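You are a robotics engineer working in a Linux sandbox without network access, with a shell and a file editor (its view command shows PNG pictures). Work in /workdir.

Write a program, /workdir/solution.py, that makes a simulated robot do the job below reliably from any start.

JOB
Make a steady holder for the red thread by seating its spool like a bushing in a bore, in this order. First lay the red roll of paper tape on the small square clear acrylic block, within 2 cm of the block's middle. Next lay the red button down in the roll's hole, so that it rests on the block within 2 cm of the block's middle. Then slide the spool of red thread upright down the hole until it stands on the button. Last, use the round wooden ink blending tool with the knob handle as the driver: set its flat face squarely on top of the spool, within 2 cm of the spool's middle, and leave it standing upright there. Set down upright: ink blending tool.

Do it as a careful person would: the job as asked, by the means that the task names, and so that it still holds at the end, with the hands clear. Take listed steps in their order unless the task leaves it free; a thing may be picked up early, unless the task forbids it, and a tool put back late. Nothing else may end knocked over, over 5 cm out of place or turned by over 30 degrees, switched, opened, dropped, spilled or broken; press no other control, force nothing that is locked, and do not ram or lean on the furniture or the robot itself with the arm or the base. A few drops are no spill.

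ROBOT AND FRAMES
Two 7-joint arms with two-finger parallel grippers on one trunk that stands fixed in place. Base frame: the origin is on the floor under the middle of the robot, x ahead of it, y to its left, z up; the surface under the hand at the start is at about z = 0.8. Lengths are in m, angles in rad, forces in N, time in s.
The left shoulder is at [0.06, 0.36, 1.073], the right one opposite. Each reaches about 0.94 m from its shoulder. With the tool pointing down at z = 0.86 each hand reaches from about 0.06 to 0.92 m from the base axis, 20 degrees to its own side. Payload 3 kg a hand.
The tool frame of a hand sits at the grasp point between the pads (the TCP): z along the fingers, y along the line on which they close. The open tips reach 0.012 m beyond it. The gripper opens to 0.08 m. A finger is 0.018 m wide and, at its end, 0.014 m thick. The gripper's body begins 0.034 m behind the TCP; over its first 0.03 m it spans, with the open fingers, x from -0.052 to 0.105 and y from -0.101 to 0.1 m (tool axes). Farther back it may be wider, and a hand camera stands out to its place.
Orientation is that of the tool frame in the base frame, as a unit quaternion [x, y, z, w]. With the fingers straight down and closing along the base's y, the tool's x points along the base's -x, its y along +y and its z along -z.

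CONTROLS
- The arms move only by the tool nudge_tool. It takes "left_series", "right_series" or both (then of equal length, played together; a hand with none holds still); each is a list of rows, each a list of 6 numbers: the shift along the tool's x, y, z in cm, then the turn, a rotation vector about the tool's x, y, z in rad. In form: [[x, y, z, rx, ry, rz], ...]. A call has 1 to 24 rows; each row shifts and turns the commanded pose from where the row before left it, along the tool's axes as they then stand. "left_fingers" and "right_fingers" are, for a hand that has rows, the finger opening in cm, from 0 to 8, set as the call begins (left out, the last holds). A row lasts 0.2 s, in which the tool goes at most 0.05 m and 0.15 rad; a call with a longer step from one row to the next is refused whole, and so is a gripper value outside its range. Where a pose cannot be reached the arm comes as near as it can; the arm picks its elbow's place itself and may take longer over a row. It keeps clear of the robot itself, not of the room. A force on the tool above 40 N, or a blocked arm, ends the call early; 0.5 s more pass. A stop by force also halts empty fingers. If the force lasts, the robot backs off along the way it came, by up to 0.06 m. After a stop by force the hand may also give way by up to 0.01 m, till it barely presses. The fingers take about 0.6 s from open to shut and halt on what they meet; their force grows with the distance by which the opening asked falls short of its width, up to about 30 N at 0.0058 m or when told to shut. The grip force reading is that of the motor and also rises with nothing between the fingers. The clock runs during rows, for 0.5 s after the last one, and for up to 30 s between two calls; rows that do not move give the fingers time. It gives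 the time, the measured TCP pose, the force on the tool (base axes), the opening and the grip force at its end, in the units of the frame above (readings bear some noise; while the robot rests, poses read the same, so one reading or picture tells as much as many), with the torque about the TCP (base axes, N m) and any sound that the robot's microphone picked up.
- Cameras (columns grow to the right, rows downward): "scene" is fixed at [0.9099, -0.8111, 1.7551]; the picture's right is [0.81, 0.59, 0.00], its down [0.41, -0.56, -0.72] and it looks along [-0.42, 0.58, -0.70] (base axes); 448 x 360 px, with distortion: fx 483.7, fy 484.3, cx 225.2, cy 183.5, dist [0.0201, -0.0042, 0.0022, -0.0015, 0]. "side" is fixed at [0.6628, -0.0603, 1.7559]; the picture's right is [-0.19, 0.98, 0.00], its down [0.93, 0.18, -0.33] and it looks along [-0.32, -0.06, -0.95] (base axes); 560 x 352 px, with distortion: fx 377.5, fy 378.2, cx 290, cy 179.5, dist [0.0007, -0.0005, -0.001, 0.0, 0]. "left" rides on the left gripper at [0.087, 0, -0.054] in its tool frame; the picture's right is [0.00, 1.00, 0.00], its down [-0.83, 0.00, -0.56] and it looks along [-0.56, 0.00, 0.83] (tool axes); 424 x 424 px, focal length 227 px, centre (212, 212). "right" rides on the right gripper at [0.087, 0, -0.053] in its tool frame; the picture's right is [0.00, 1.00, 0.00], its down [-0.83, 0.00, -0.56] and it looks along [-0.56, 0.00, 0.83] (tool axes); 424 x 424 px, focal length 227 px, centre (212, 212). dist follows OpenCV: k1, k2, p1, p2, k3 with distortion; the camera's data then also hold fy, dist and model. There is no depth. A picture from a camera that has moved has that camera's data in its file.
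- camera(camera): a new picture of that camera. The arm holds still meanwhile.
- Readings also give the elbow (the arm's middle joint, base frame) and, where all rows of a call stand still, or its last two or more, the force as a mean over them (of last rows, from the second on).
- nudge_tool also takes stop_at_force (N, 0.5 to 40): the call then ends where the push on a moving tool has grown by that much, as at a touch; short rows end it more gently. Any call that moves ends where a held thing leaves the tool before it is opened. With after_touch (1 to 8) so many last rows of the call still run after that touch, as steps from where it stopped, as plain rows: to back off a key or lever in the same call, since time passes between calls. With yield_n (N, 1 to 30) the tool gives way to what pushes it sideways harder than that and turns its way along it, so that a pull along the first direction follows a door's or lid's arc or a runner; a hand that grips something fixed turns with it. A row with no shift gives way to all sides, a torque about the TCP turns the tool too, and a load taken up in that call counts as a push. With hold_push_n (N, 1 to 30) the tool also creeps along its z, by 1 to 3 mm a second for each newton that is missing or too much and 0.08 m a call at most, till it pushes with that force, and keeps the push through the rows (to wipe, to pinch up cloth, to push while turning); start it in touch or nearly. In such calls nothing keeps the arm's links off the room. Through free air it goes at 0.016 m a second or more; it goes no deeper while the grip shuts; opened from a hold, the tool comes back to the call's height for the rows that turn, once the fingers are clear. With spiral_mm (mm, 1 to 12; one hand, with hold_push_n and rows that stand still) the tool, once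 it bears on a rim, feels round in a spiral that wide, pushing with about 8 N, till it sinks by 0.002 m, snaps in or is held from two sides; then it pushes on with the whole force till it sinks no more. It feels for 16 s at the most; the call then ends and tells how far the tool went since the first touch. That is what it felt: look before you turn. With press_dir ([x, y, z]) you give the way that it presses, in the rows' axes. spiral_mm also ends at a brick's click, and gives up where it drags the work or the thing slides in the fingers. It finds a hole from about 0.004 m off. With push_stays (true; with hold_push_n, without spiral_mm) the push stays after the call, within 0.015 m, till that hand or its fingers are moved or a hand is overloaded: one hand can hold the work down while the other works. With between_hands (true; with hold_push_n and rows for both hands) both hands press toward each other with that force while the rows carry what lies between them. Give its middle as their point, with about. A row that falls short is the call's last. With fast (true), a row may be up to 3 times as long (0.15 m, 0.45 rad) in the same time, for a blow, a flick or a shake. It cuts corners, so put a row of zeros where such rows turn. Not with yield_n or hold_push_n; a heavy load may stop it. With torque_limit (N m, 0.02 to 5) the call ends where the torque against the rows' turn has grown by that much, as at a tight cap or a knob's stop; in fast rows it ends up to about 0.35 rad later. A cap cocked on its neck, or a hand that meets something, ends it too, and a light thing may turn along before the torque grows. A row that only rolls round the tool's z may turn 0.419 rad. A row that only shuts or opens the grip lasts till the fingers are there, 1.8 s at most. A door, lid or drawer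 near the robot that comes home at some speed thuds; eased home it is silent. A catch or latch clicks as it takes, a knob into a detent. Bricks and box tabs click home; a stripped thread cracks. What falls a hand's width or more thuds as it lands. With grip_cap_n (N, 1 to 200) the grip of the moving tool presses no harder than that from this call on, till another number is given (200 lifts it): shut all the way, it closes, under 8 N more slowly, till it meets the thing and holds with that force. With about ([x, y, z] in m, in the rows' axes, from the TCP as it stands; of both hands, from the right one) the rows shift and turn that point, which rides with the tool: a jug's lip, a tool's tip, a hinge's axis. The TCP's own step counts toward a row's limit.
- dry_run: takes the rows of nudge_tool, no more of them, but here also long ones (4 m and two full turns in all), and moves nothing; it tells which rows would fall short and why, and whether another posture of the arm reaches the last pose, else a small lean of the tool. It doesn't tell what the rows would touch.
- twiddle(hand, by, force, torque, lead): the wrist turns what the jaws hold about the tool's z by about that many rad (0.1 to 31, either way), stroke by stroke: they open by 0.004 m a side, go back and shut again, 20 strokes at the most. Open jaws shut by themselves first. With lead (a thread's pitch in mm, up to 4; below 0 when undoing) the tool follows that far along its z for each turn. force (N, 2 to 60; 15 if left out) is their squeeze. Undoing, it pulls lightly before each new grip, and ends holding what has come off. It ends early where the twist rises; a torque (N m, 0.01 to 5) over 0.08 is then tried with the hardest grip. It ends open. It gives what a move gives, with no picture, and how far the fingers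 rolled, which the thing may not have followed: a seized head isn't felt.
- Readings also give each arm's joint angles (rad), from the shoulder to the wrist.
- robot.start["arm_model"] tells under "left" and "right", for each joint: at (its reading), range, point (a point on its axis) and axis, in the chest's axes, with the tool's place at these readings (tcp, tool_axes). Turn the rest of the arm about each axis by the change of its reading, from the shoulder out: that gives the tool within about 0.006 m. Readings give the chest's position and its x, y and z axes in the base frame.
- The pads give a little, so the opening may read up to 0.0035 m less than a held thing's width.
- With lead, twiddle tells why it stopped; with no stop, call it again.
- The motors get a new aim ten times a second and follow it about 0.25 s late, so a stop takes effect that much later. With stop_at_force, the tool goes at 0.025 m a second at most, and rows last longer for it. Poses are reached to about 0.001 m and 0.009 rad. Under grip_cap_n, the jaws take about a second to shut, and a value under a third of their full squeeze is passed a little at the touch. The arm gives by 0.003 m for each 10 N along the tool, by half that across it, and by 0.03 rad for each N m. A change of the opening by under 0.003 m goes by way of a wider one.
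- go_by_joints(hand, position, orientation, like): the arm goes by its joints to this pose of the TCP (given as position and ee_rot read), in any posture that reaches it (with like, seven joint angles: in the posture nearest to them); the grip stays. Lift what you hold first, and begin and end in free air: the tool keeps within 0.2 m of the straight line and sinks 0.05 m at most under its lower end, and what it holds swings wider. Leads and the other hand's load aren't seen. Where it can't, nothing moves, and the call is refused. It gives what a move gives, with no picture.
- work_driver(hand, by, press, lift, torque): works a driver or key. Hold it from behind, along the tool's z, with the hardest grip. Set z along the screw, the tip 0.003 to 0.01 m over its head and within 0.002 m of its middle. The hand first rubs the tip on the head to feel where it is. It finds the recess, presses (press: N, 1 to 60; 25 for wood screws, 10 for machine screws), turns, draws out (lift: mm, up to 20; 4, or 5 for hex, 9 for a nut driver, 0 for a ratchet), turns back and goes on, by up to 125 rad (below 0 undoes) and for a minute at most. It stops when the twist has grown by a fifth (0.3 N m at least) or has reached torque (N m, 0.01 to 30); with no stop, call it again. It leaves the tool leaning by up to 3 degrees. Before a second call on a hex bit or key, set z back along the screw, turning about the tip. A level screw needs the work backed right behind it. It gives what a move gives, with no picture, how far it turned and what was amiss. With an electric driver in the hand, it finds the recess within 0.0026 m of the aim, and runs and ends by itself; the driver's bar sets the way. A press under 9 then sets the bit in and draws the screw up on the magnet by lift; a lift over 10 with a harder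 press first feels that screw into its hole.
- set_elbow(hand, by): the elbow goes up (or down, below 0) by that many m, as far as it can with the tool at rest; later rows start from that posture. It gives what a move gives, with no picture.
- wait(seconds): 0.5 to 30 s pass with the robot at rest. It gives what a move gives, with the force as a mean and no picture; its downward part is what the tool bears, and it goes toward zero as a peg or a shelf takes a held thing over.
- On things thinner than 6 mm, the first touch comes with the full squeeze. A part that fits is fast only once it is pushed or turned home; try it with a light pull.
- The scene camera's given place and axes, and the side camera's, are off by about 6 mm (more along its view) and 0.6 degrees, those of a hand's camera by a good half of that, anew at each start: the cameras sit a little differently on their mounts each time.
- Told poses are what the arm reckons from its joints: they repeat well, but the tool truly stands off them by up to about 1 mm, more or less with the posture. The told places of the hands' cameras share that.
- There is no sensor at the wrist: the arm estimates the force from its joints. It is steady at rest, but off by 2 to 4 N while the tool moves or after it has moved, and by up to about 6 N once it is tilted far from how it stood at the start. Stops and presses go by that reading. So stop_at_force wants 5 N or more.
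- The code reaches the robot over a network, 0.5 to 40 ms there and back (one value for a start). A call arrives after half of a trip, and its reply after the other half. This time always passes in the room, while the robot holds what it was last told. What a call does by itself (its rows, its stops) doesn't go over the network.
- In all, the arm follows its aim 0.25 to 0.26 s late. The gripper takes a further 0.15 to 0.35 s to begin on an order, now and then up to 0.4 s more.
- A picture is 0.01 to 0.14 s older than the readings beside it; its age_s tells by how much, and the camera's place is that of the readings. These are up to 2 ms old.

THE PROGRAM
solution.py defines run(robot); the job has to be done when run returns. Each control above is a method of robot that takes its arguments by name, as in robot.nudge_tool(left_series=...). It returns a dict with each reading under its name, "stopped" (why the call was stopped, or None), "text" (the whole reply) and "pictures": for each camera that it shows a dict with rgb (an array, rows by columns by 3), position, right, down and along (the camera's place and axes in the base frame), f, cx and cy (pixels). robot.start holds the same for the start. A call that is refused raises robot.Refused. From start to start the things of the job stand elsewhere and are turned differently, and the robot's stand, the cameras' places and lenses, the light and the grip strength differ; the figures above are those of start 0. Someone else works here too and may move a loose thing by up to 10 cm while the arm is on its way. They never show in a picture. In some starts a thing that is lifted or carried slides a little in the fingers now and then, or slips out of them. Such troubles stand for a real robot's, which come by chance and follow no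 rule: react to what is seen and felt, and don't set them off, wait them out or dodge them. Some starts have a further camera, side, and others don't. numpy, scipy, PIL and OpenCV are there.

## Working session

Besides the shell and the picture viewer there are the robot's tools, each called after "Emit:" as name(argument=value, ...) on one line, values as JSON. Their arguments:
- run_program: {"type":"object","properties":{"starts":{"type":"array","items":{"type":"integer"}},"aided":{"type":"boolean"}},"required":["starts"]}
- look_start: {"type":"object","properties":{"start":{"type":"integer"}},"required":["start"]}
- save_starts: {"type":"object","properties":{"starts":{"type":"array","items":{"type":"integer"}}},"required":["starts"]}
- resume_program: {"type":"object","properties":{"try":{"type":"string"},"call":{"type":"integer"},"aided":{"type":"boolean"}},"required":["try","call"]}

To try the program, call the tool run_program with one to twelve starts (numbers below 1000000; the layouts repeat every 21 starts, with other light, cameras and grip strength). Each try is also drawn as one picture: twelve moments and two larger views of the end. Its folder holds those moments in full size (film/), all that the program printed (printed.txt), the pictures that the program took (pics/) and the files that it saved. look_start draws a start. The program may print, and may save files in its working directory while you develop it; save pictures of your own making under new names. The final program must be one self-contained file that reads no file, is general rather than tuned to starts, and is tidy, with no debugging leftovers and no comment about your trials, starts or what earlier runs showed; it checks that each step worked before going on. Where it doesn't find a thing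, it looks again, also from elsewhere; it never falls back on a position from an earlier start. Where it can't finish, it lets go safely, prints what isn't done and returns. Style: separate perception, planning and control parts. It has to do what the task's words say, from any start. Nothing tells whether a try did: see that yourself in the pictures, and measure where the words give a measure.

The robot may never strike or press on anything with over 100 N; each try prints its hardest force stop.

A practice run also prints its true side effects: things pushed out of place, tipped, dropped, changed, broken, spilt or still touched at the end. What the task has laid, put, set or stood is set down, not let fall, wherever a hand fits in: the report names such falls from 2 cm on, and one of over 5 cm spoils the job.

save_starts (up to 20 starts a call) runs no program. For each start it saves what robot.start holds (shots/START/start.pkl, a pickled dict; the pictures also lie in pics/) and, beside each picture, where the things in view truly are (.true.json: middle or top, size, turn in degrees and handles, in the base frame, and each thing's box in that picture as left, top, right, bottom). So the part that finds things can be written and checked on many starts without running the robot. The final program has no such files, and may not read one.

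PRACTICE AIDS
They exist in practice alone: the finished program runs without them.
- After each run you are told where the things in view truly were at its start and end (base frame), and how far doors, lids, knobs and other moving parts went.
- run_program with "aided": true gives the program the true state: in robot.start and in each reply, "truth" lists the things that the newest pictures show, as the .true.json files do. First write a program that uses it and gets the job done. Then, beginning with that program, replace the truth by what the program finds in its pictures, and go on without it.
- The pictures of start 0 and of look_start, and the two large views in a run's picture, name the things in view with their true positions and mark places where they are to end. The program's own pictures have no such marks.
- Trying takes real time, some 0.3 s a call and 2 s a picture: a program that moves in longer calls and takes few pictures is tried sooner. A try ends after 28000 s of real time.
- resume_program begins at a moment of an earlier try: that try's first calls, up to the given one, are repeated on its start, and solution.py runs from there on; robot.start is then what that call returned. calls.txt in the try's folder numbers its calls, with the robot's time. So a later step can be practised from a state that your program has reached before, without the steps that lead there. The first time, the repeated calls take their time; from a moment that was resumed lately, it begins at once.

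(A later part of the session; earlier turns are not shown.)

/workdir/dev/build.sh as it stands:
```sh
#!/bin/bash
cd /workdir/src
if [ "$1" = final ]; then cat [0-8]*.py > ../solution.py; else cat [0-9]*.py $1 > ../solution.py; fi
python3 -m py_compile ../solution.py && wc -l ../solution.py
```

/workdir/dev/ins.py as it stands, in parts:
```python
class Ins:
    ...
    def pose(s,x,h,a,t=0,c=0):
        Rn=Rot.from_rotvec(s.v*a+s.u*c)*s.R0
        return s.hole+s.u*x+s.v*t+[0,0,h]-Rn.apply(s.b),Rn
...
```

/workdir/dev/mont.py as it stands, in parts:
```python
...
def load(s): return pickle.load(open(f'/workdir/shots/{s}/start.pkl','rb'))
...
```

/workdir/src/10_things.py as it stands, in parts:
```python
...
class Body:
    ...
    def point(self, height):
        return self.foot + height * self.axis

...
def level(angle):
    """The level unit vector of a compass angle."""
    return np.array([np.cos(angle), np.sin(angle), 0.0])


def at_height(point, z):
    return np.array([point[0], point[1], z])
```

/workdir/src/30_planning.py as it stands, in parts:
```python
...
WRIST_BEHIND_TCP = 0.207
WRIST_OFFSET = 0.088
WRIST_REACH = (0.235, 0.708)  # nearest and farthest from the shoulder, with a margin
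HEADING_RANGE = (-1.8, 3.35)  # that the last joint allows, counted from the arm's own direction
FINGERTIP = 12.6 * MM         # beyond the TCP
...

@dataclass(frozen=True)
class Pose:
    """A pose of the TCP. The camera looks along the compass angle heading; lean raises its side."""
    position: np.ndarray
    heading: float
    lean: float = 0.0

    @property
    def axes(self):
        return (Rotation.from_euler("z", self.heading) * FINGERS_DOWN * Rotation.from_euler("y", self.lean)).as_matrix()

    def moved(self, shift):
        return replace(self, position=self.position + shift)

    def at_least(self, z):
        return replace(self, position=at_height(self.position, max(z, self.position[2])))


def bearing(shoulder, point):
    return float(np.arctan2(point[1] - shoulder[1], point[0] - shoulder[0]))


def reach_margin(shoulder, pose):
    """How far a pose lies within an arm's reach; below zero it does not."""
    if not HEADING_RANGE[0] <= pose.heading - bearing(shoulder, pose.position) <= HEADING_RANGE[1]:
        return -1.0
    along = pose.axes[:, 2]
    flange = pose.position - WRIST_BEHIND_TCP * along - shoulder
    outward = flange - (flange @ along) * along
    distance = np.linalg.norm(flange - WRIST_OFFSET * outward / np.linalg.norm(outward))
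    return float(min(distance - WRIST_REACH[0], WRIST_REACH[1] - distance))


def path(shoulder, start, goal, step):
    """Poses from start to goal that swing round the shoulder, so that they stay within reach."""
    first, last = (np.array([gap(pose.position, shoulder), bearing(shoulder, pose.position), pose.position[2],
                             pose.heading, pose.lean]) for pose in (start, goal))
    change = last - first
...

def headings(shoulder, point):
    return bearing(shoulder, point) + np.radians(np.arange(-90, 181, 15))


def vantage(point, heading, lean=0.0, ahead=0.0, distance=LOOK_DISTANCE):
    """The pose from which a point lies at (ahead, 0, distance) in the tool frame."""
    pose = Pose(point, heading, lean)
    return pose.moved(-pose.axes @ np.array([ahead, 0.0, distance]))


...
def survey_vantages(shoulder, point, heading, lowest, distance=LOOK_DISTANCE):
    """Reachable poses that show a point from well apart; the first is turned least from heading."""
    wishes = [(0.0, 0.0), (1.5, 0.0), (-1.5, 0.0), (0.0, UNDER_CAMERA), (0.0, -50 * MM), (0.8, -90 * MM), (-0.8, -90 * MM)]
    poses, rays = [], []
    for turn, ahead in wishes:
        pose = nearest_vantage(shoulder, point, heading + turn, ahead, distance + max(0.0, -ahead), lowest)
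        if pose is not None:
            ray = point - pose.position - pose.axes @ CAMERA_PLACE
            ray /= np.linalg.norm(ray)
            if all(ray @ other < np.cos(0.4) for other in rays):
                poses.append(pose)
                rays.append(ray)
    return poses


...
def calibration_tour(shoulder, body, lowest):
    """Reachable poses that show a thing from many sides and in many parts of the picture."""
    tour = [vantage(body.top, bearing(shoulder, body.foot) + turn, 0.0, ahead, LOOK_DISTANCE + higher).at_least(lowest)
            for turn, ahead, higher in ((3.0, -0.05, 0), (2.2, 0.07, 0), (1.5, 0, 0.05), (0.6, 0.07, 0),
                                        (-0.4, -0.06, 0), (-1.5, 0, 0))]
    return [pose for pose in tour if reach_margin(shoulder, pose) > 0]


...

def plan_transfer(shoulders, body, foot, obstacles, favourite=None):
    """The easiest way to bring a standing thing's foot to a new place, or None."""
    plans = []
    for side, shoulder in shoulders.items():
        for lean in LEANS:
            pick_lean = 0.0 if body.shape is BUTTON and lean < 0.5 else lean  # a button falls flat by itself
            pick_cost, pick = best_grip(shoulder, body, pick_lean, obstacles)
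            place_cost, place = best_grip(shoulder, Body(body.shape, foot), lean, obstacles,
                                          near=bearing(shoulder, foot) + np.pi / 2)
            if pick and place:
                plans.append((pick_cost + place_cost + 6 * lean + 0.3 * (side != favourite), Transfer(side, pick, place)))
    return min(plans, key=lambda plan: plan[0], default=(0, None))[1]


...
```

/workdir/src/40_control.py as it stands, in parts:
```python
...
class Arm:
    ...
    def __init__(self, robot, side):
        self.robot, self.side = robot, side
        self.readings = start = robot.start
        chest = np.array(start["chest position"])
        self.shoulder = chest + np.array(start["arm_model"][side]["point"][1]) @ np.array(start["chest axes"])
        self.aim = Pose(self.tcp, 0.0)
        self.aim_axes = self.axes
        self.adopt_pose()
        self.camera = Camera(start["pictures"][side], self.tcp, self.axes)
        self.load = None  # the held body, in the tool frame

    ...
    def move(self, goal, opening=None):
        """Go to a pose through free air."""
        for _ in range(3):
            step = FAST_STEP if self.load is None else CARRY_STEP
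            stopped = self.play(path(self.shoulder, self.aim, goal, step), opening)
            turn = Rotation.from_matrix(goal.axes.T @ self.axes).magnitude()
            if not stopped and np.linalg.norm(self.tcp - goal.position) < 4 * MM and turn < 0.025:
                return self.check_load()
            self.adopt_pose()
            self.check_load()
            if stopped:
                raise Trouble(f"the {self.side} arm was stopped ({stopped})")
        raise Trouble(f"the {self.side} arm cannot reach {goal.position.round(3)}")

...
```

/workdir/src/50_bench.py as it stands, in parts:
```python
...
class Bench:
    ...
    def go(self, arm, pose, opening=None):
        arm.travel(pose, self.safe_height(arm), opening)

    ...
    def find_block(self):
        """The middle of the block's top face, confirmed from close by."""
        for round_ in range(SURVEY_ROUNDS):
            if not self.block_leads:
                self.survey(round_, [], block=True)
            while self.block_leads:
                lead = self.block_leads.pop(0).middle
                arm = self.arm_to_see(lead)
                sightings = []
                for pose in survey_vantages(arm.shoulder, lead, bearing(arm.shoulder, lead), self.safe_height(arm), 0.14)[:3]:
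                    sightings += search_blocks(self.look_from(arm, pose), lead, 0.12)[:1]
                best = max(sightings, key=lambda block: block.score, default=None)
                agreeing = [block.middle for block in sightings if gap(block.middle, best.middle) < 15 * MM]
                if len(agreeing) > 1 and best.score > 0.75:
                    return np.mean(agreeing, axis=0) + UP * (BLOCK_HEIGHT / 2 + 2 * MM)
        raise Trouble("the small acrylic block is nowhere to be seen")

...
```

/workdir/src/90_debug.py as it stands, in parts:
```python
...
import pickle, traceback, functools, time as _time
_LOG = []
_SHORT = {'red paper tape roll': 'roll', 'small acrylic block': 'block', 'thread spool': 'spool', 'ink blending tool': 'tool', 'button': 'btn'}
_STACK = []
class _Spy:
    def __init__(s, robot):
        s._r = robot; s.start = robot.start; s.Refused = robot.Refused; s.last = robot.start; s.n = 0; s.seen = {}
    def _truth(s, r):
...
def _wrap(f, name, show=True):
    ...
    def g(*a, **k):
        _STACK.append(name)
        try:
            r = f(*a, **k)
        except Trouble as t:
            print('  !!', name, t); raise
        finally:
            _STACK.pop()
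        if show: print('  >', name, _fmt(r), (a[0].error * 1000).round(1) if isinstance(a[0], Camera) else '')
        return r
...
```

```bash
cd /workdir/src; python3 - <<'E'
import re
s=open('30_planning.py').read()
a=s.index('def bearing('); b=s.index('def vantage(')
s=s[:a]+'''@dataclass(frozen=True)
class Reach:
    """Where an arm can go. spin is the way, +1 or -1, in which its last joint turns farther."""
    shoulder: np.ndarray
    spin: float

    def bearing(self, point):
        return float(np.arctan2(point[1] - self.shoulder[1], point[0] - self.shoulder[0]))

    def heading(self, point, turn):
        return self.bearing(point) + self.spin * turn

    def headings(self, point):
        return self.heading(point, np.radians(np.arange(-90, 181, 15)))

    def margin(self, pose):
        """How far a pose lies within reach; below zero it does not."""
        if not TURN_RANGE[0] <= self.spin * (pose.heading - self.bearing(pose.position)) <= TURN_RANGE[1]:
            return -1.0
        along = pose.axes[:, 2]
        flange = pose.position - WRIST_BEHIND_TCP * along - self.shoulder
        outward = flange - (flange @ along) * along
        distance = np.linalg.norm(flange - WRIST_OFFSET * outward / np.linalg.norm(outward))
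        return float(min(distance - WRIST_REACH[0], WRIST_REACH[1] - distance))

    def path(self, start, goal, step):
        """Poses from start to goal that swing round the shoulder, so that they stay within reach."""
        first, last = (np.array([gap(pose.position, self.shoulder), self.bearing(pose.position), pose.position[2],
                                 pose.heading, pose.lean]) for pose in (start, goal))
        change = last - first
        length = np.linalg.norm([change[0], change[1] * max(first[0], last[0]), change[2]])
        count = int(max(1, np.ceil(length / step), np.ceil(np.hypot(*change[3:]) / 0.135)))
        return [Pose(at_height(self.shoulder + radius * level(angle), z), heading, lean)
                for radius, angle, z, heading, lean in np.linspace(first, last, count + 1)[1:]]


'''+s[b:]
s=s.replace('HEADING_RANGE = (-1.8, 3.35)  #','TURN_RANGE = (-1.8, 3.35)     #')
head,tail=s[:s.index('def vantage(')],s[s.index('def vantage('):]
tail=tail.replace('bearing(shoulder, body.foot) + turn','reach.heading(body.foot, turn)').replace('near=bearing(shoulder, foot) + np.pi / 2','near=reach.heading(foot, np.pi / 2)').replace('heading + turn, ahead, distance + max','heading + reach.spin * turn, ahead, distance + max')
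tail=tail.replace('reach_margin(shoulder, ','reach.margin(').replace('headings(shoulder, ','reach.headings(').replace('bearing(shoulder, ','reach.bearing(').replace('shoulders','reaches').replace('shoulder','reach')
open('30_planning.py','w').write(head+tail)
s=open('40_control.py').read()
a=s.index('        chest = '); b=s.index('        self.aim = Pose(self.tcp, 0.0)')
s=s[:a]+'''        model = start["arm_model"][side]
        shoulder = np.array(start["chest position"]) + np.array(model["point"][1]) @ np.array(start["chest axes"])
        self.reach = Reach(shoulder, float(np.sign(np.dot(model["axis"][6], model["tool_axes"][2]))))
'''+s[b:]
s=s.replace('path(self.shoulder, ','self.reach.path(')
open('40_control.py','w').write(s)
for f in ('50_bench.py','60_job.py'):
    s=open(f).read()
    s=s.replace('bearing(arm.shoulder, ','arm.reach.bearing(').replace('bearing(shoulder, ','reach.bearing(').replace('shoulders','reaches').replace('shoulder','reach')
    open(f,'w').write(s)
s=open('90_debug.py').read()
s=s.replace("_LOG = []\n","""_LOG = []
_OUT = open('debug.txt', 'w', buffering=1); _print = print
def print(*a, **k):
    _print(*a, file=_OUT)
    if a and isinstance(a[0], str) and not a[0].startswith('  '): _print(*a)
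""")
s=s.replace("""        if show: print(""","""        if show and 'rank_blocks' not in _STACK: print(""")
open('90_debug.py','w').write(s)
E
python3 - <<'E'
import pickle,numpy as np
st=pickle.load(open('/workdir/shots/3/start.pkl','rb'))
for s in('left','right'): m=st['arm_model'][s]; print(s,m['axis'][6],m['tool_axes'][2],m['range'][6])
E
../dev/build.sh
```

```text
left [0.0, 0.0, 1.0] [0.0, 0.0, -1.0] [-3.64774, 2.07694]
right [-0.0022, 0.0006, -1.0] [-0.0022, 0.0006, -1.0] [-3.64774, 2.07694]
1234 ../solution.py
```

Emit:
run_program(starts=[3], aided=true)

```text
start 3: the program ran to its end; ended at 98 s after 52 calls; force stops 0; side effects: none; picture: runs/026_start3/film.png
truly, at the start (base frame, m): red paper tape roll middle [0.476, -0.167, 0.807], turned -82.0 degrees; small acrylic block middle [0.712, -0.008, 0.809], turned -75.0 degrees; button middle [0.416, -0.197, 0.802], turned 38.0 degrees; thread spool middle [0.588, 0.353, 0.821], turned -23.0 degrees; ink blending tool middle [0.462, 0.05, 0.832], turned -61.0 degrees; button middle [0.555, -0.2, 0.802], turned -90.0 degrees; medium silver snowflake middle [0.727, 0.003, 0.804], turned -88.0 degrees; large silver snowflake middle [0.784, -0.034, 0.804], turned -33.0 degrees; white card panel middle [0.768, -0.005, 0.804], turned -129.0 degrees; grid paper pad middle [0.774, -0.011, 0.802], turned -90.0 degrees; small silver snowflake middle [0.769, 0.033, 0.804], turned -67.0 degrees; aqua snowflake middle [0.882, -0.178, 0.817], turned -77.0 degrees; large acrylic block middle [0.655, 0.275, 0.806], turned -82.0 degrees; scratched cutting plate middle [0.901, -0.157, 0.814], turned -96.0 degrees; white background card middle [0.67, 0.4, 0.8], turned -94.0 degrees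; silver sparkle pen middle [0.664, -0.368, 0.806], turned 95.0 degrees
truly, at the end (base frame, m): red paper tape roll middle [0.523, -0.152, 0.807], turned -104.0 degrees; small acrylic block middle [0.712, -0.008, 0.809], turned -75.0 degrees; button middle [0.416, -0.197, 0.802], turned 38.0 degrees; thread spool middle [0.588, 0.353, 0.821], turned -23.0 degrees; ink blending tool middle [0.462, 0.05, 0.832], turned -61.0 degrees; button middle [0.555, -0.2, 0.802], turned -90.0 degrees; medium silver snowflake middle [0.727, 0.003, 0.804], turned -88.0 degrees; white card panel middle [0.768, -0.005, 0.804], turned -129.0 degrees; large silver snowflake middle [0.784, -0.034, 0.804], turned -33.0 degrees; grid paper pad middle [0.774, -0.011, 0.802], turned -90.0 degrees; small silver snowflake middle [0.769, 0.033, 0.804], turned -67.0 degrees; teal sparkle pen middle [0.627, -0.364, 0.806], turned 92.0 degrees; silver sparkle pen middle [0.664, -0.368, 0.806], turned 95.0 degrees; gold sparkle pen middle [0.701, -0.372, 0.806], turned 98.0 degrees; wax picker middle [0.735, -0.347, 0.804], turned -3.0 degrees; glue nozzle middle [0.595, -0.4, 0.812], turned -90.0 degrees
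Not done: the tape roll slipped out of the fingers
cpu 43
```

```bash
cd /workdir && ls && wc -l src/* && cat src/00_head.py src/10_things.py src/20_perception.py
```

```text
__pycache__
dev
pics
runs
shots
solution.py
src
start0
   22 src/00_head.py
   96 src/10_things.py
  369 src/20_perception.py
  208 src/30_planning.py
  129 src/40_control.py
  227 src/50_bench.py
   93 src/60_job.py
   90 src/90_debug.py
 1234 total
"""Build a thread holder: tape roll on the acrylic block, button in its hole, spool, blending tool.

Parts: the things (known shapes), perception (pictures to places), planning (places to hand poses),
control (hand poses to robot calls) and the job (the steps, their checks and their retries).
Lengths are in m, angles in rad and forces in N, all in the base frame unless said otherwise.
"""
from dataclasses import dataclass, field, replace
from functools import cached_property

import cv2
import numpy as np
from scipy.optimize import least_squares
from scipy.spatial.transform import Rotation

MM = 0.001
UP = np.array([0.0, 0.0, 1.0])
TABLE_Z = 0.8
WORK_AREA = ((0.15, 1.0), (-0.6, 0.6))  # x and y limits within which things are looked for


class Trouble(Exception):
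    """A step cannot be finished."""


# =====================================================================================
# The things
# =====================================================================================

# Colours as (green / red, blue / red, brightness against the table).
TABLE = (0.87, 0.70, 1.0)
TAPE = (0.41, 0.44, 1.05)
TAPE_SIDE = (0.48, 0.45, 0.62)
CARDBOARD = (0.76, 0.58, 0.8)
HOLLOW = (0.84, 0.68, 0.48)
RED = (0.33, 0.28, 0.8)
WHITE = (0.99, 0.99, 1.3)
WOOD = (0.80, 0.57, 1.0)
FOAM = (0.91, 0.81, 0.6)


@dataclass(frozen=True)
class Shape:
    """A solid of revolution.

    The outline runs from the middle of the foot out, up and in to the middle of the top. Each
    entry is a point (radius, height) in mm and the colour of the band that leads to it.
    """
    name: str
    outline: tuple
    grip_height: float  # of the TCP over the foot
    grip_width: float   # what the gripper reads when it holds the thing there
    least_score: float  # a match below this is not the thing

    @property
    def radius(self):
        return MM * max(radius for radius, _, _ in self.outline)

    @property
    def height(self):
        return MM * max(height for _, height, _ in self.outline)


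ROLL = Shape("tape roll", (
    (0, 0, None), (13.5, 0, HOLLOW), (15.4, 0, CARDBOARD), (20.8, 0, TAPE), (20.8, 15, TAPE_SIDE),
    (15.4, 15, TAPE), (13.5, 15, CARDBOARD), (0, 15, HOLLOW)),
    grip_height=18 * MM, grip_width=40 * MM, least_score=0.72)
BUTTON = Shape("red button", (
    (0, 0, None), (10.2, 0, RED), (10.2, 3, RED), (0, 3, RED)),
    grip_height=13.8 * MM, grip_width=20.5 * MM, least_score=0.72)
SPOOL = Shape("thread spool", (
    (0, 0, None), (3.2, 0, HOLLOW), (13.9, 0, WHITE), (13.9, 2.8, WHITE), (11.3, 7.2, WHITE),
    (12.3, 21.5, RED), (11.3, 35.8, RED), (13.9, 40.2, WHITE), (13.9, 43, WHITE), (3.2, 43, WHITE),
    (0, 43, HOLLOW)),
    grip_height=42 * MM, grip_width=27 * MM, least_score=0.72)
TOOL = Shape("blending tool", (
    (0, 0, None), (16, 0, FOAM), (16, 9, FOAM), (16, 13.5, WOOD), (6, 16.5, WOOD), (4.8, 27, WOOD),
    (8.2, 39.5, WOOD), (10.3, 50.5, WOOD), (8.1, 61.5, WOOD), (3, 65, WOOD), (0, 65, WOOD)),
    grip_height=54 * MM, grip_width=19 * MM, least_score=0.6)

BLOCK_SIDE = 48 * MM
BLOCK_HEIGHT = 10 * MM


@dataclass(frozen=True)
class Body:
    """A shape somewhere: the middle of its foot and the way from there to its top."""
    shape: Shape
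    foot: np.ndarray
    axis: np.ndarray = field(default_factory=UP.copy)
    score: float = 0.0  # how well it matched the picture in which it was found

    def point(self, height):
        return self.foot + height * self.axis

    @property
    def middle(self):
        return self.point(self.shape.height / 2)

    @property
    def top(self):
        return self.point(self.shape.height)

    def moved(self, shift):
        return replace(self, foot=self.foot + shift)


def gap(a, b):
    """Level distance between two points."""
    return float(np.hypot(a[0] - b[0], a[1] - b[1]))


def level(angle):
    """The level unit vector of a compass angle."""
    return np.array([np.cos(angle), np.sin(angle), 0.0])


def at_height(point, z):
    return np.array([point[0], point[1], z])


# =====================================================================================
# Perception
# =====================================================================================

BRIGHTNESS_WEIGHT = 0.1  # shadows change the brightness, so it counts for less than the hue
OVERSAMPLING = 4
SEARCH_TILE = 32         # px
SQUARE_5 = np.ones((5, 5), np.uint8)


class Camera:
    """A hand camera and its mount, which is refined from sightings of things at rest."""

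    MOUNT_DOUBT = np.array([4 * MM] * 3 + [0.007] * 3)
    SIGHTING_DOUBT = 0.25  # px

    def __init__(self, picture, tcp, tool_axes):
        axes = np.column_stack([picture[key] for key in ("right", "down", "along")])
        self.told_place = tool_axes.T @ (np.asarray(picture["position"]) - tcp)
        self.told_axes = Rotation.from_matrix(tool_axes.T @ axes).as_matrix()
        self.focal = picture["f"]
        self.centre = np.array([picture["cx"], picture["cy"]]) - 0.5
        self.error = np.zeros(6)  # shift and turn of the mount in the tool frame
        self.calibrated = False

    def frame(self, tcp, tool_axes):
        turn = Rotation.from_rotvec(self.error[3:]).as_matrix()
        return tcp + tool_axes @ (self.told_place + self.error[:3]), tool_axes @ turn @ self.told_axes

    def calibrate(self, sightings):
        """Fit the mount to (view, body) sightings of one thing; False if they do not agree."""
        marks = [(view, view.project(body.top)) for view, body in sightings]
        top = np.mean([body.top for _, body in sightings], axis=0)
        before = self.error

        def misses(unknowns):
            self.error = unknowns[:6] * self.MOUNT_DOUBT
            point = top + MM * np.append(unknowns[6:], 0)
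            off = [(view.project(point) - pixel) / self.SIGHTING_DOUBT for view, pixel in marks]
            return np.concatenate(off + [unknowns[:6]])

        fit = least_squares(misses, np.zeros(8))
        agree = np.abs(misses(fit.x)).max() < 4
        if not agree:
            self.error = before
        return agree


@dataclass
class View:
    """A picture of a hand camera, with the hand's pose, opening and load when it was taken."""
    rgb: np.ndarray
    camera: Camera
    tcp: np.ndarray
    tool_axes: np.ndarray
    opening: float
    carried: list

    @property
    def eye(self):
        return self.camera.frame(self.tcp, self.tool_axes)[0]

    def project(self, points):
        eye, axes = self.camera.frame(self.tcp, self.tool_axes)
        local = (points - eye) @ axes
        return self.camera.focal * local[..., :2] / np.maximum(local[..., 2:], 10 * MM) + self.camera.centre

    def cast(self, pixel, z):
        """The point at height z that a pixel shows, or None if its ray does not go down to z."""
        eye, axes = self.camera.frame(self.tcp, self.tool_axes)
        ray = axes @ np.append((pixel - self.camera.centre) / self.camera.focal, 1.0)
        return eye + ray * (z - eye[2]) / ray[2] if ray[2] < -0.2 else None

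    def shows(self, point):
        column, row = np.round(self.project(point)).astype(int)
        rows, columns = self.free.shape
        return 0 <= row < rows and 0 <= column < columns and bool(self.free[row, column])

    @cached_property
    def free(self):
        """1 where the hand is not in the way."""
        mask = np.ones(self.rgb.shape[:2], np.uint8)
        pad = (2 if self.camera.calibrated else 6) * MM
        inner = self.opening / 2
        parts = [[(x, y, -34 * MM + pad) for x in (-0.1, 32 * MM) for y in (-0.1, 0.1)]]
        for side in (-1, 1):
            corners = [(inner - pad, 13 * MM + pad), (inner + 14 * MM + pad, 13 * MM + pad),
                       (inner - pad, -34 * MM), (inner + 30 * MM + pad, -34 * MM)]
            parts.append([(x, side * y, z) for x in (-10 * MM - pad, 10 * MM + pad) for y, z in corners])
        for part in parts:
            pixels = self.project(self.tcp + np.array(part) @ self.tool_axes.T)
            cv2.fillConvexPoly(mask, cv2.convexHull(np.round(pixels).astype(np.int32)), 0)
        return mask

    @cached_property
    def colours(self):
        """Per pixel green / red, blue / red and weighted log brightness, balanced on the table."""
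        red, green, blue = cv2.split(cv2.GaussianBlur(self.rgb.astype(np.float32), (0, 0), 0.6) + 4)
        hue = np.dstack([green / red, blue / red]).clip(0, 1.3)
        wooden = (hue[..., 0] > 0.68) & (hue[..., 1] < np.minimum(0.85, hue[..., 0] - 0.07)) & (self.free > 0)
        if wooden.mean() > 0.1:
            hue *= np.array(TABLE[:2]) / np.median(hue[wooden], axis=0)
        return np.dstack([hue, BRIGHTNESS_WEIGHT * np.log(red / np.median(red))]).astype(np.float32)

    def from_above(self, layer, points):
        """A picture layer looked up at a grid of points; beyond the picture it is zero."""
        pixels = self.project(points).astype(np.float32)
        return cv2.remap(layer, pixels[..., 0], pixels[..., 1], cv2.INTER_LINEAR)


def level_grid(centre, half_side, step, turn=0.0):
    """Points of a level square round centre; rows advance along the compass angle turn."""
    offsets = step * np.arange(-round(half_side / step), round(half_side / step) + 1)
    return centre + offsets[:, None, None] * level(turn) + offsets[None, :, None] * level(turn + np.pi / 2)


def colour_code(colour):
    return np.array([colour[0], colour[1], BRIGHTNESS_WEIGHT * np.log(colour[2])], np.float32)


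def visible_bands(view, body):
    """A body's bands as (pixel points, colour), in the order in which they cover each other."""
    across = np.linalg.svd(body.axis[None])[2][1:]
    angles = np.linspace(0, 2 * np.pi, 40, endpoint=False)
    ring = np.column_stack([np.cos(angles), np.sin(angles)]) @ across
    outline = body.shape.outline
    rings = view.project(np.array([body.point(MM * h) + MM * r * ring for r, h, _ in outline]))
    eye_height = (view.eye - body.foot) @ body.axis / MM
    bands = []
    for index, ((r0, h0, _), (r1, h1, colour)) in enumerate(zip(outline, outline[1:])):
        if h0 != h1 or (r0 > r1) == (eye_height > h0):
            bands.append((abs((h0 + h1) / 2 - eye_height), max(r0, r1), index, colour))
    return [(rings[index:index + 2].reshape(-1, 2), colour) for _, _, index, colour in sorted(bands, reverse=True)]


def paint(bands, corner, size):
    """For each colour, the share of each pixel that it covers in a window of the picture."""
    palette = list(dict.fromkeys(colour for _, colour in bands))
    canvas = np.zeros((size[1] * OVERSAMPLING, size[0] * OVERSAMPLING), np.uint8)
    for points, colour in bands:
        fine = np.round(((points - corner + 0.5) * OVERSAMPLING - 0.5) * 16).astype(np.int32)
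        cv2.fillConvexPoly(canvas, cv2.convexHull(fine), palette.index(colour) + 1, shift=4)
    shares = [cv2.resize((canvas == index + 1).astype(np.float32), tuple(size), interpolation=cv2.INTER_AREA)
              for index in range(len(palette))]
    return palette, np.dstack(shares)


def window(layer, corner, size):
    """A part of a picture layer; beyond the picture it is zero."""
    shift = np.array([[1, 0, -corner[0]], [0, 1, -corner[1]]], np.float32)
    return cv2.warpAffine(layer, shift, tuple(size), flags=cv2.INTER_NEAREST)


class Template:
    """How a body and a narrow border round it should look in a view, leaving out other bodies."""

    def __init__(self, view, body, others=()):
        bands = visible_bands(view, body)
        points = np.vstack([points for points, _ in bands]).clip(-100, np.array(view.free.shape[::-1]) + 100)
        border = int(np.clip(5 * MM * view.camera.focal / np.linalg.norm(body.middle - view.eye), 4, 7))
        self.view = view
        self.corner = np.floor(points.min(axis=0)).astype(int) - border
        self.size = np.ceil(points.max(axis=0)).astype(int) + border + 1 - self.corner
        palette, shares = paint(bands, self.corner, self.size)
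        self.colours = np.array([colour_code(colour) for colour in palette + [TABLE]])
        self.cover = shares.sum(axis=2)
        self.shares = cv2.GaussianBlur(np.dstack([shares, 1 - self.cover]), (0, 0), 1.0)
        self.mask = cv2.distanceTransform((self.cover < 0.5).astype(np.uint8), cv2.DIST_L2, 3) <= border
        self.seen = self.mask & (window(view.free, self.corner, self.size) > 0)
        for other in [*others, *view.carried]:
            if other.shape is not body.shape:
                taken = cv2.dilate(paint(visible_bands(view, other), self.corner, self.size)[1].sum(axis=2), SQUARE_5) > 0.1
                if other.middle[2] < body.middle[2]:
                    taken &= cv2.erode(self.cover, SQUARE_5) < 0.9
                self.seen &= ~taken

    def samples(self):
        return self.shares[self.seen], window(self.view.colours, self.corner, self.size)[self.seen]

    def adopt_colours(self):
        """Take each part's colour from the picture, so that only the outline is compared."""
        shares, found = self.samples()
        pull = 3 * np.eye(len(self.colours))
        self.colours = np.linalg.solve(shares.T @ shares + pull, shares.T @ found + pull @ self.colours)

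    def best_shift(self, reach, mask):
        """The shift in px, up to reach, at which the template is most like the picture, and that likeness."""
        scene = window(self.view.colours, self.corner - reach, self.size + 2 * reach)
        scene[window(self.view.free, self.corner - reach, self.size + 2 * reach) == 0] = self.colours[-1]
        likeness = cv2.matchTemplate(scene, (self.shares @ self.colours).astype(np.float32),
                                     cv2.TM_CCOEFF_NORMED, mask=mask.astype(np.uint8))
        likeness = np.nan_to_num(likeness, posinf=0, neginf=0)
        row, column = np.unravel_index(likeness.argmax(), likeness.shape)
        shift = np.array([column, row], float) - reach
        if 0 < min(row, column) and max(row, column) < 2 * reach:
            for axis, (before, peak, after) in enumerate((likeness[row, column - 1:column + 2],
                                                          likeness[row - 1:row + 2, column])):
                shift[axis] += 0.5 * (after - before) / max(2 * peak - before - after, 1e-6)
        return shift, likeness[row, column]

    def score(self):
        """Likeness of the picture to the thing's own colours, marked down if it is too faint."""
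        shares, found = self.samples()
        around = shares[:, -1] > 0.9
        if around.sum() < 10 or self.cover[self.seen].sum() < 0.45 * self.cover.sum():
            return 0.0
        expected = shares @ np.vstack([self.colours[:-1], np.median(found[around], axis=0)])
        expected, found = expected - expected.mean(axis=0), found - found.mean(axis=0)
        shared = np.sum(expected * found)
        strength = shared / np.sum(expected ** 2)
        return float(shared / np.sqrt(np.sum(expected ** 2) * np.sum(found ** 2) + 1e-9) * np.clip(strength / 0.45, 0, 1))


def shifted(view, body, shift):
    """The body slid at its height so that its picture moves by shift px."""
    middle = view.cast(view.project(body.middle) + shift, body.middle[2])
    return body if middle is None else body.moved(middle - body.middle)


def fit(view, guess, reach=8, others=()):
    """The guess slid at its height to where it fits the view best, with its score."""
    body = guess
    for round_ in range(4):
        template = Template(view, body, others)
        if template.seen.sum() < 30:
            return replace(body, score=0.0)
        if round_:
            template.adopt_colours()
        body = shifted(view, body, template.best_shift(2 if round_ else reach, template.seen)[0])
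    return replace(body, score=Template(view, body, others).score())


def in_work_area(point):
    return all(low < value < high for value, (low, high) in zip(point, WORK_AREA))


def search(view, shape):
    """Wherever in a view the shape seems to stand on the table, the best match first."""
    rows, columns = view.free.shape
    found = []
    for row in range(SEARCH_TILE // 2, rows, SEARCH_TILE):
        for column in range(SEARCH_TILE // 2, columns, SEARCH_TILE):
            middle = view.cast(np.array([column, row]), TABLE_Z + shape.height / 2)
            if middle is None or not in_work_area(middle) or np.linalg.norm(middle - view.eye) > 0.65:
                continue
            guess = Body(shape, at_height(middle, TABLE_Z))
            template = Template(view, guess)
            shift, likeness = template.best_shift(SEARCH_TILE // 2 + 1, template.mask)
            if likeness > 0.45:
                found.append(fit(view, shifted(view, guess, shift), reach=3))
    return distinct(found)


def distinct(bodies):
    """The bodies by falling score, without repeats of one place."""
    kept = []
    for body in sorted(bodies, key=lambda body: -body.score):
        if all(gap(body.middle, other.middle) > 15 * MM for other in kept):
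            kept.append(body)
    return kept


@dataclass(frozen=True)
class Block:
    """The clear block: the middle of its top face and how well it matched."""
    middle: np.ndarray
    score: float


def block_scores(view, points, step):
    """For each point of a level grid, how clearly a square of the block's size dims the ground there."""
    light = np.log(view.from_above(view.rgb.astype(np.float32).mean(axis=2), points) + 4)
    light = cv2.morphologyEx(light, cv2.MORPH_CLOSE, np.ones((round(7 * MM / step),) * 2))
    layers = np.dstack([light, view.from_above(view.colours, points)[..., :2],
                        view.from_above(view.free.astype(np.float32), points)])
    inner, outer, third = (round(length / step) for length in
                           (BLOCK_SIDE / 2 - 3 * MM, BLOCK_SIDE / 2 + 6 * MM, BLOCK_SIDE / 3))
    sides = []
    for axis in (0, 1):
        strips = cv2.blur(layers, (third | 1, 3) if axis == 0 else (3, third | 1))
        for side in (-1, 1):
            inside, outside = (np.roll(strips, side * distance, axis) for distance in (inner, outer))
            dimming = outside[..., 0] - inside[..., 0]
            tint = np.abs(outside[..., 1:3] - inside[..., 1:3]).max(axis=2)
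            clear = np.minimum((0.9 - dimming) / 0.3, (0.2 - tint) / 0.08)
            edge = np.minimum(np.tanh(dimming / 0.13), clear).clip(-0.5, 1)
            edge *= np.minimum(inside[..., 3], outside[..., 3]) > 0.99
            sides.append(sum(np.roll(edge, along, 1 - axis) for along in (-third, 0, third)) / 3)
    total = 0.7 * np.mean(sides, axis=0) + 0.3 * np.min(sides, axis=0)
    total[:outer], total[-outer:], total[:, :outer], total[:, -outer:] = 0, 0, 0, 0
    return cv2.GaussianBlur(total, (0, 0), 1.0)


def search_blocks(view, centre, half_side, step=1.5 * MM):
    """Wherever round centre the clear block seems to lie, the best match first."""
    found = []
    for turn in np.radians(np.arange(0, 90, 7.5)):
        points = level_grid(at_height(centre, TABLE_Z + BLOCK_HEIGHT / 2), half_side + BLOCK_SIDE, step, turn)
        scores = block_scores(view, points, step)
        peaks = (scores >= cv2.dilate(scores, np.ones((15, 15)))) & (scores > 0.3)
        found += [Block(point, float(score)) for point, score in zip(points[peaks], scores[peaks])
                  if in_work_area(point) and gap(point, centre) <= half_side]
    return distinct(found)


def rank(views, shape):
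    """Likely places of a standing thing, the best first, judged by all the views that show them."""
    leads = []
    for lead in distinct([body for view in views for body in search(view, shape) if body.score > 0.5])[:8]:
        fits = [fit(view, lead, reach=5) for view in views
                if view.shows(lead.middle) and np.linalg.norm(lead.middle - view.eye) < 0.55]
        scores = [body.score for body in fits if body.score > 0]
        leads.append(replace(lead, score=(sum(scores) + 0.5) / (len(scores) + 1)))
    return [lead for lead in distinct(leads) if lead.score > 0.5]


def rank_blocks(views):
    """Likely places of the clear block, the best first, judged by the best two views of each."""
    found = [search_blocks(view, view.cast(view.camera.centre, TABLE_Z), 0.35, 2 * MM) for view in views]
    leads = []
    for lead in distinct(sum(found, [])):
        scores = sorted(max([block.score for block in blocks if gap(block.middle, lead.middle) < 20 * MM], default=0.3)
                        for blocks in found)
        leads.append(replace(lead, score=float(np.mean(scores[-2:]))))
    return [lead for lead in distinct(leads) if lead.score > 0.45]


def triangulate(views, guess, others=()):
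    """The body placed in all three directions from views of different sides; None if they disagree."""
    body = guess
    for reach in (14, 4):
        fits = [fit(view, body, reach, others) for view in views]
        rays = [found.middle - view.eye for view, found in zip(views, fits)]
        sideways = [np.eye(3) - np.outer(ray, ray) / (ray @ ray) for ray in rays]
        middle = np.linalg.solve(sum(sideways), sum(flat @ view.eye for flat, view in zip(sideways, views)))
        if np.linalg.norm(middle - body.middle) > 40 * MM:
            return None
        body = replace(body.moved(middle - body.middle), score=float(np.mean([found.score for found in fits])))
    miss = max(np.linalg.norm(flat @ (middle - view.eye)) for flat, view in zip(sideways, views))
    return body if miss < 1.5 * MM and body.score >= body.shape.least_score else None


def clutter_round(view, body):
    """Points near a thing where something other than the bare table shows."""
    points = level_grid(body.point(3 * MM), 70 * MM, 2 * MM)
    own = paint(visible_bands(view, body), np.zeros(2), view.free.shape[::-1])[1].sum(axis=2)
    seen = view.from_above(view.free * (cv2.dilate(own, np.ones((7, 7))) == 0), points) > 0
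    hue = view.from_above(view.colours, points)[..., :2]
    return points[seen & (np.abs(hue - TABLE[:2]).max(axis=2) > 0.17)]


def recognise(view, guess, others):
    """The thing at the guessed place or, if it has been moved, near it; None if it does not show."""
    body = fit(view, guess, 14, others)
    if body.score >= guess.shape.least_score:
        return body
    leads = [fit(view, lead, 3, others) for lead in search(view, guess.shape)[:4] if gap(lead.foot, guess.foot) < 0.16]
    return next((lead for lead in distinct(leads) if lead.score >= guess.shape.least_score), None)


def button_in_hole(view, roll):
    """Whether a view from straight above shows the button lying flat in the roll's hole."""
    points = level_grid(roll.point(BUTTON.height), 14 * MM, 0.5 * MM)
    offsets = points - roll.point(BUTTON.height)
    red = (view.from_above(view.colours, points)[..., 0] < 0.66) & (np.linalg.norm(offsets, axis=2) < 13 * MM)
    share = red.sum() * (0.5 * MM) ** 2 / (np.pi * BUTTON.radius ** 2)
    return share > 0.7 and np.linalg.norm(offsets[red].mean(axis=0)) < 4 * MM
```

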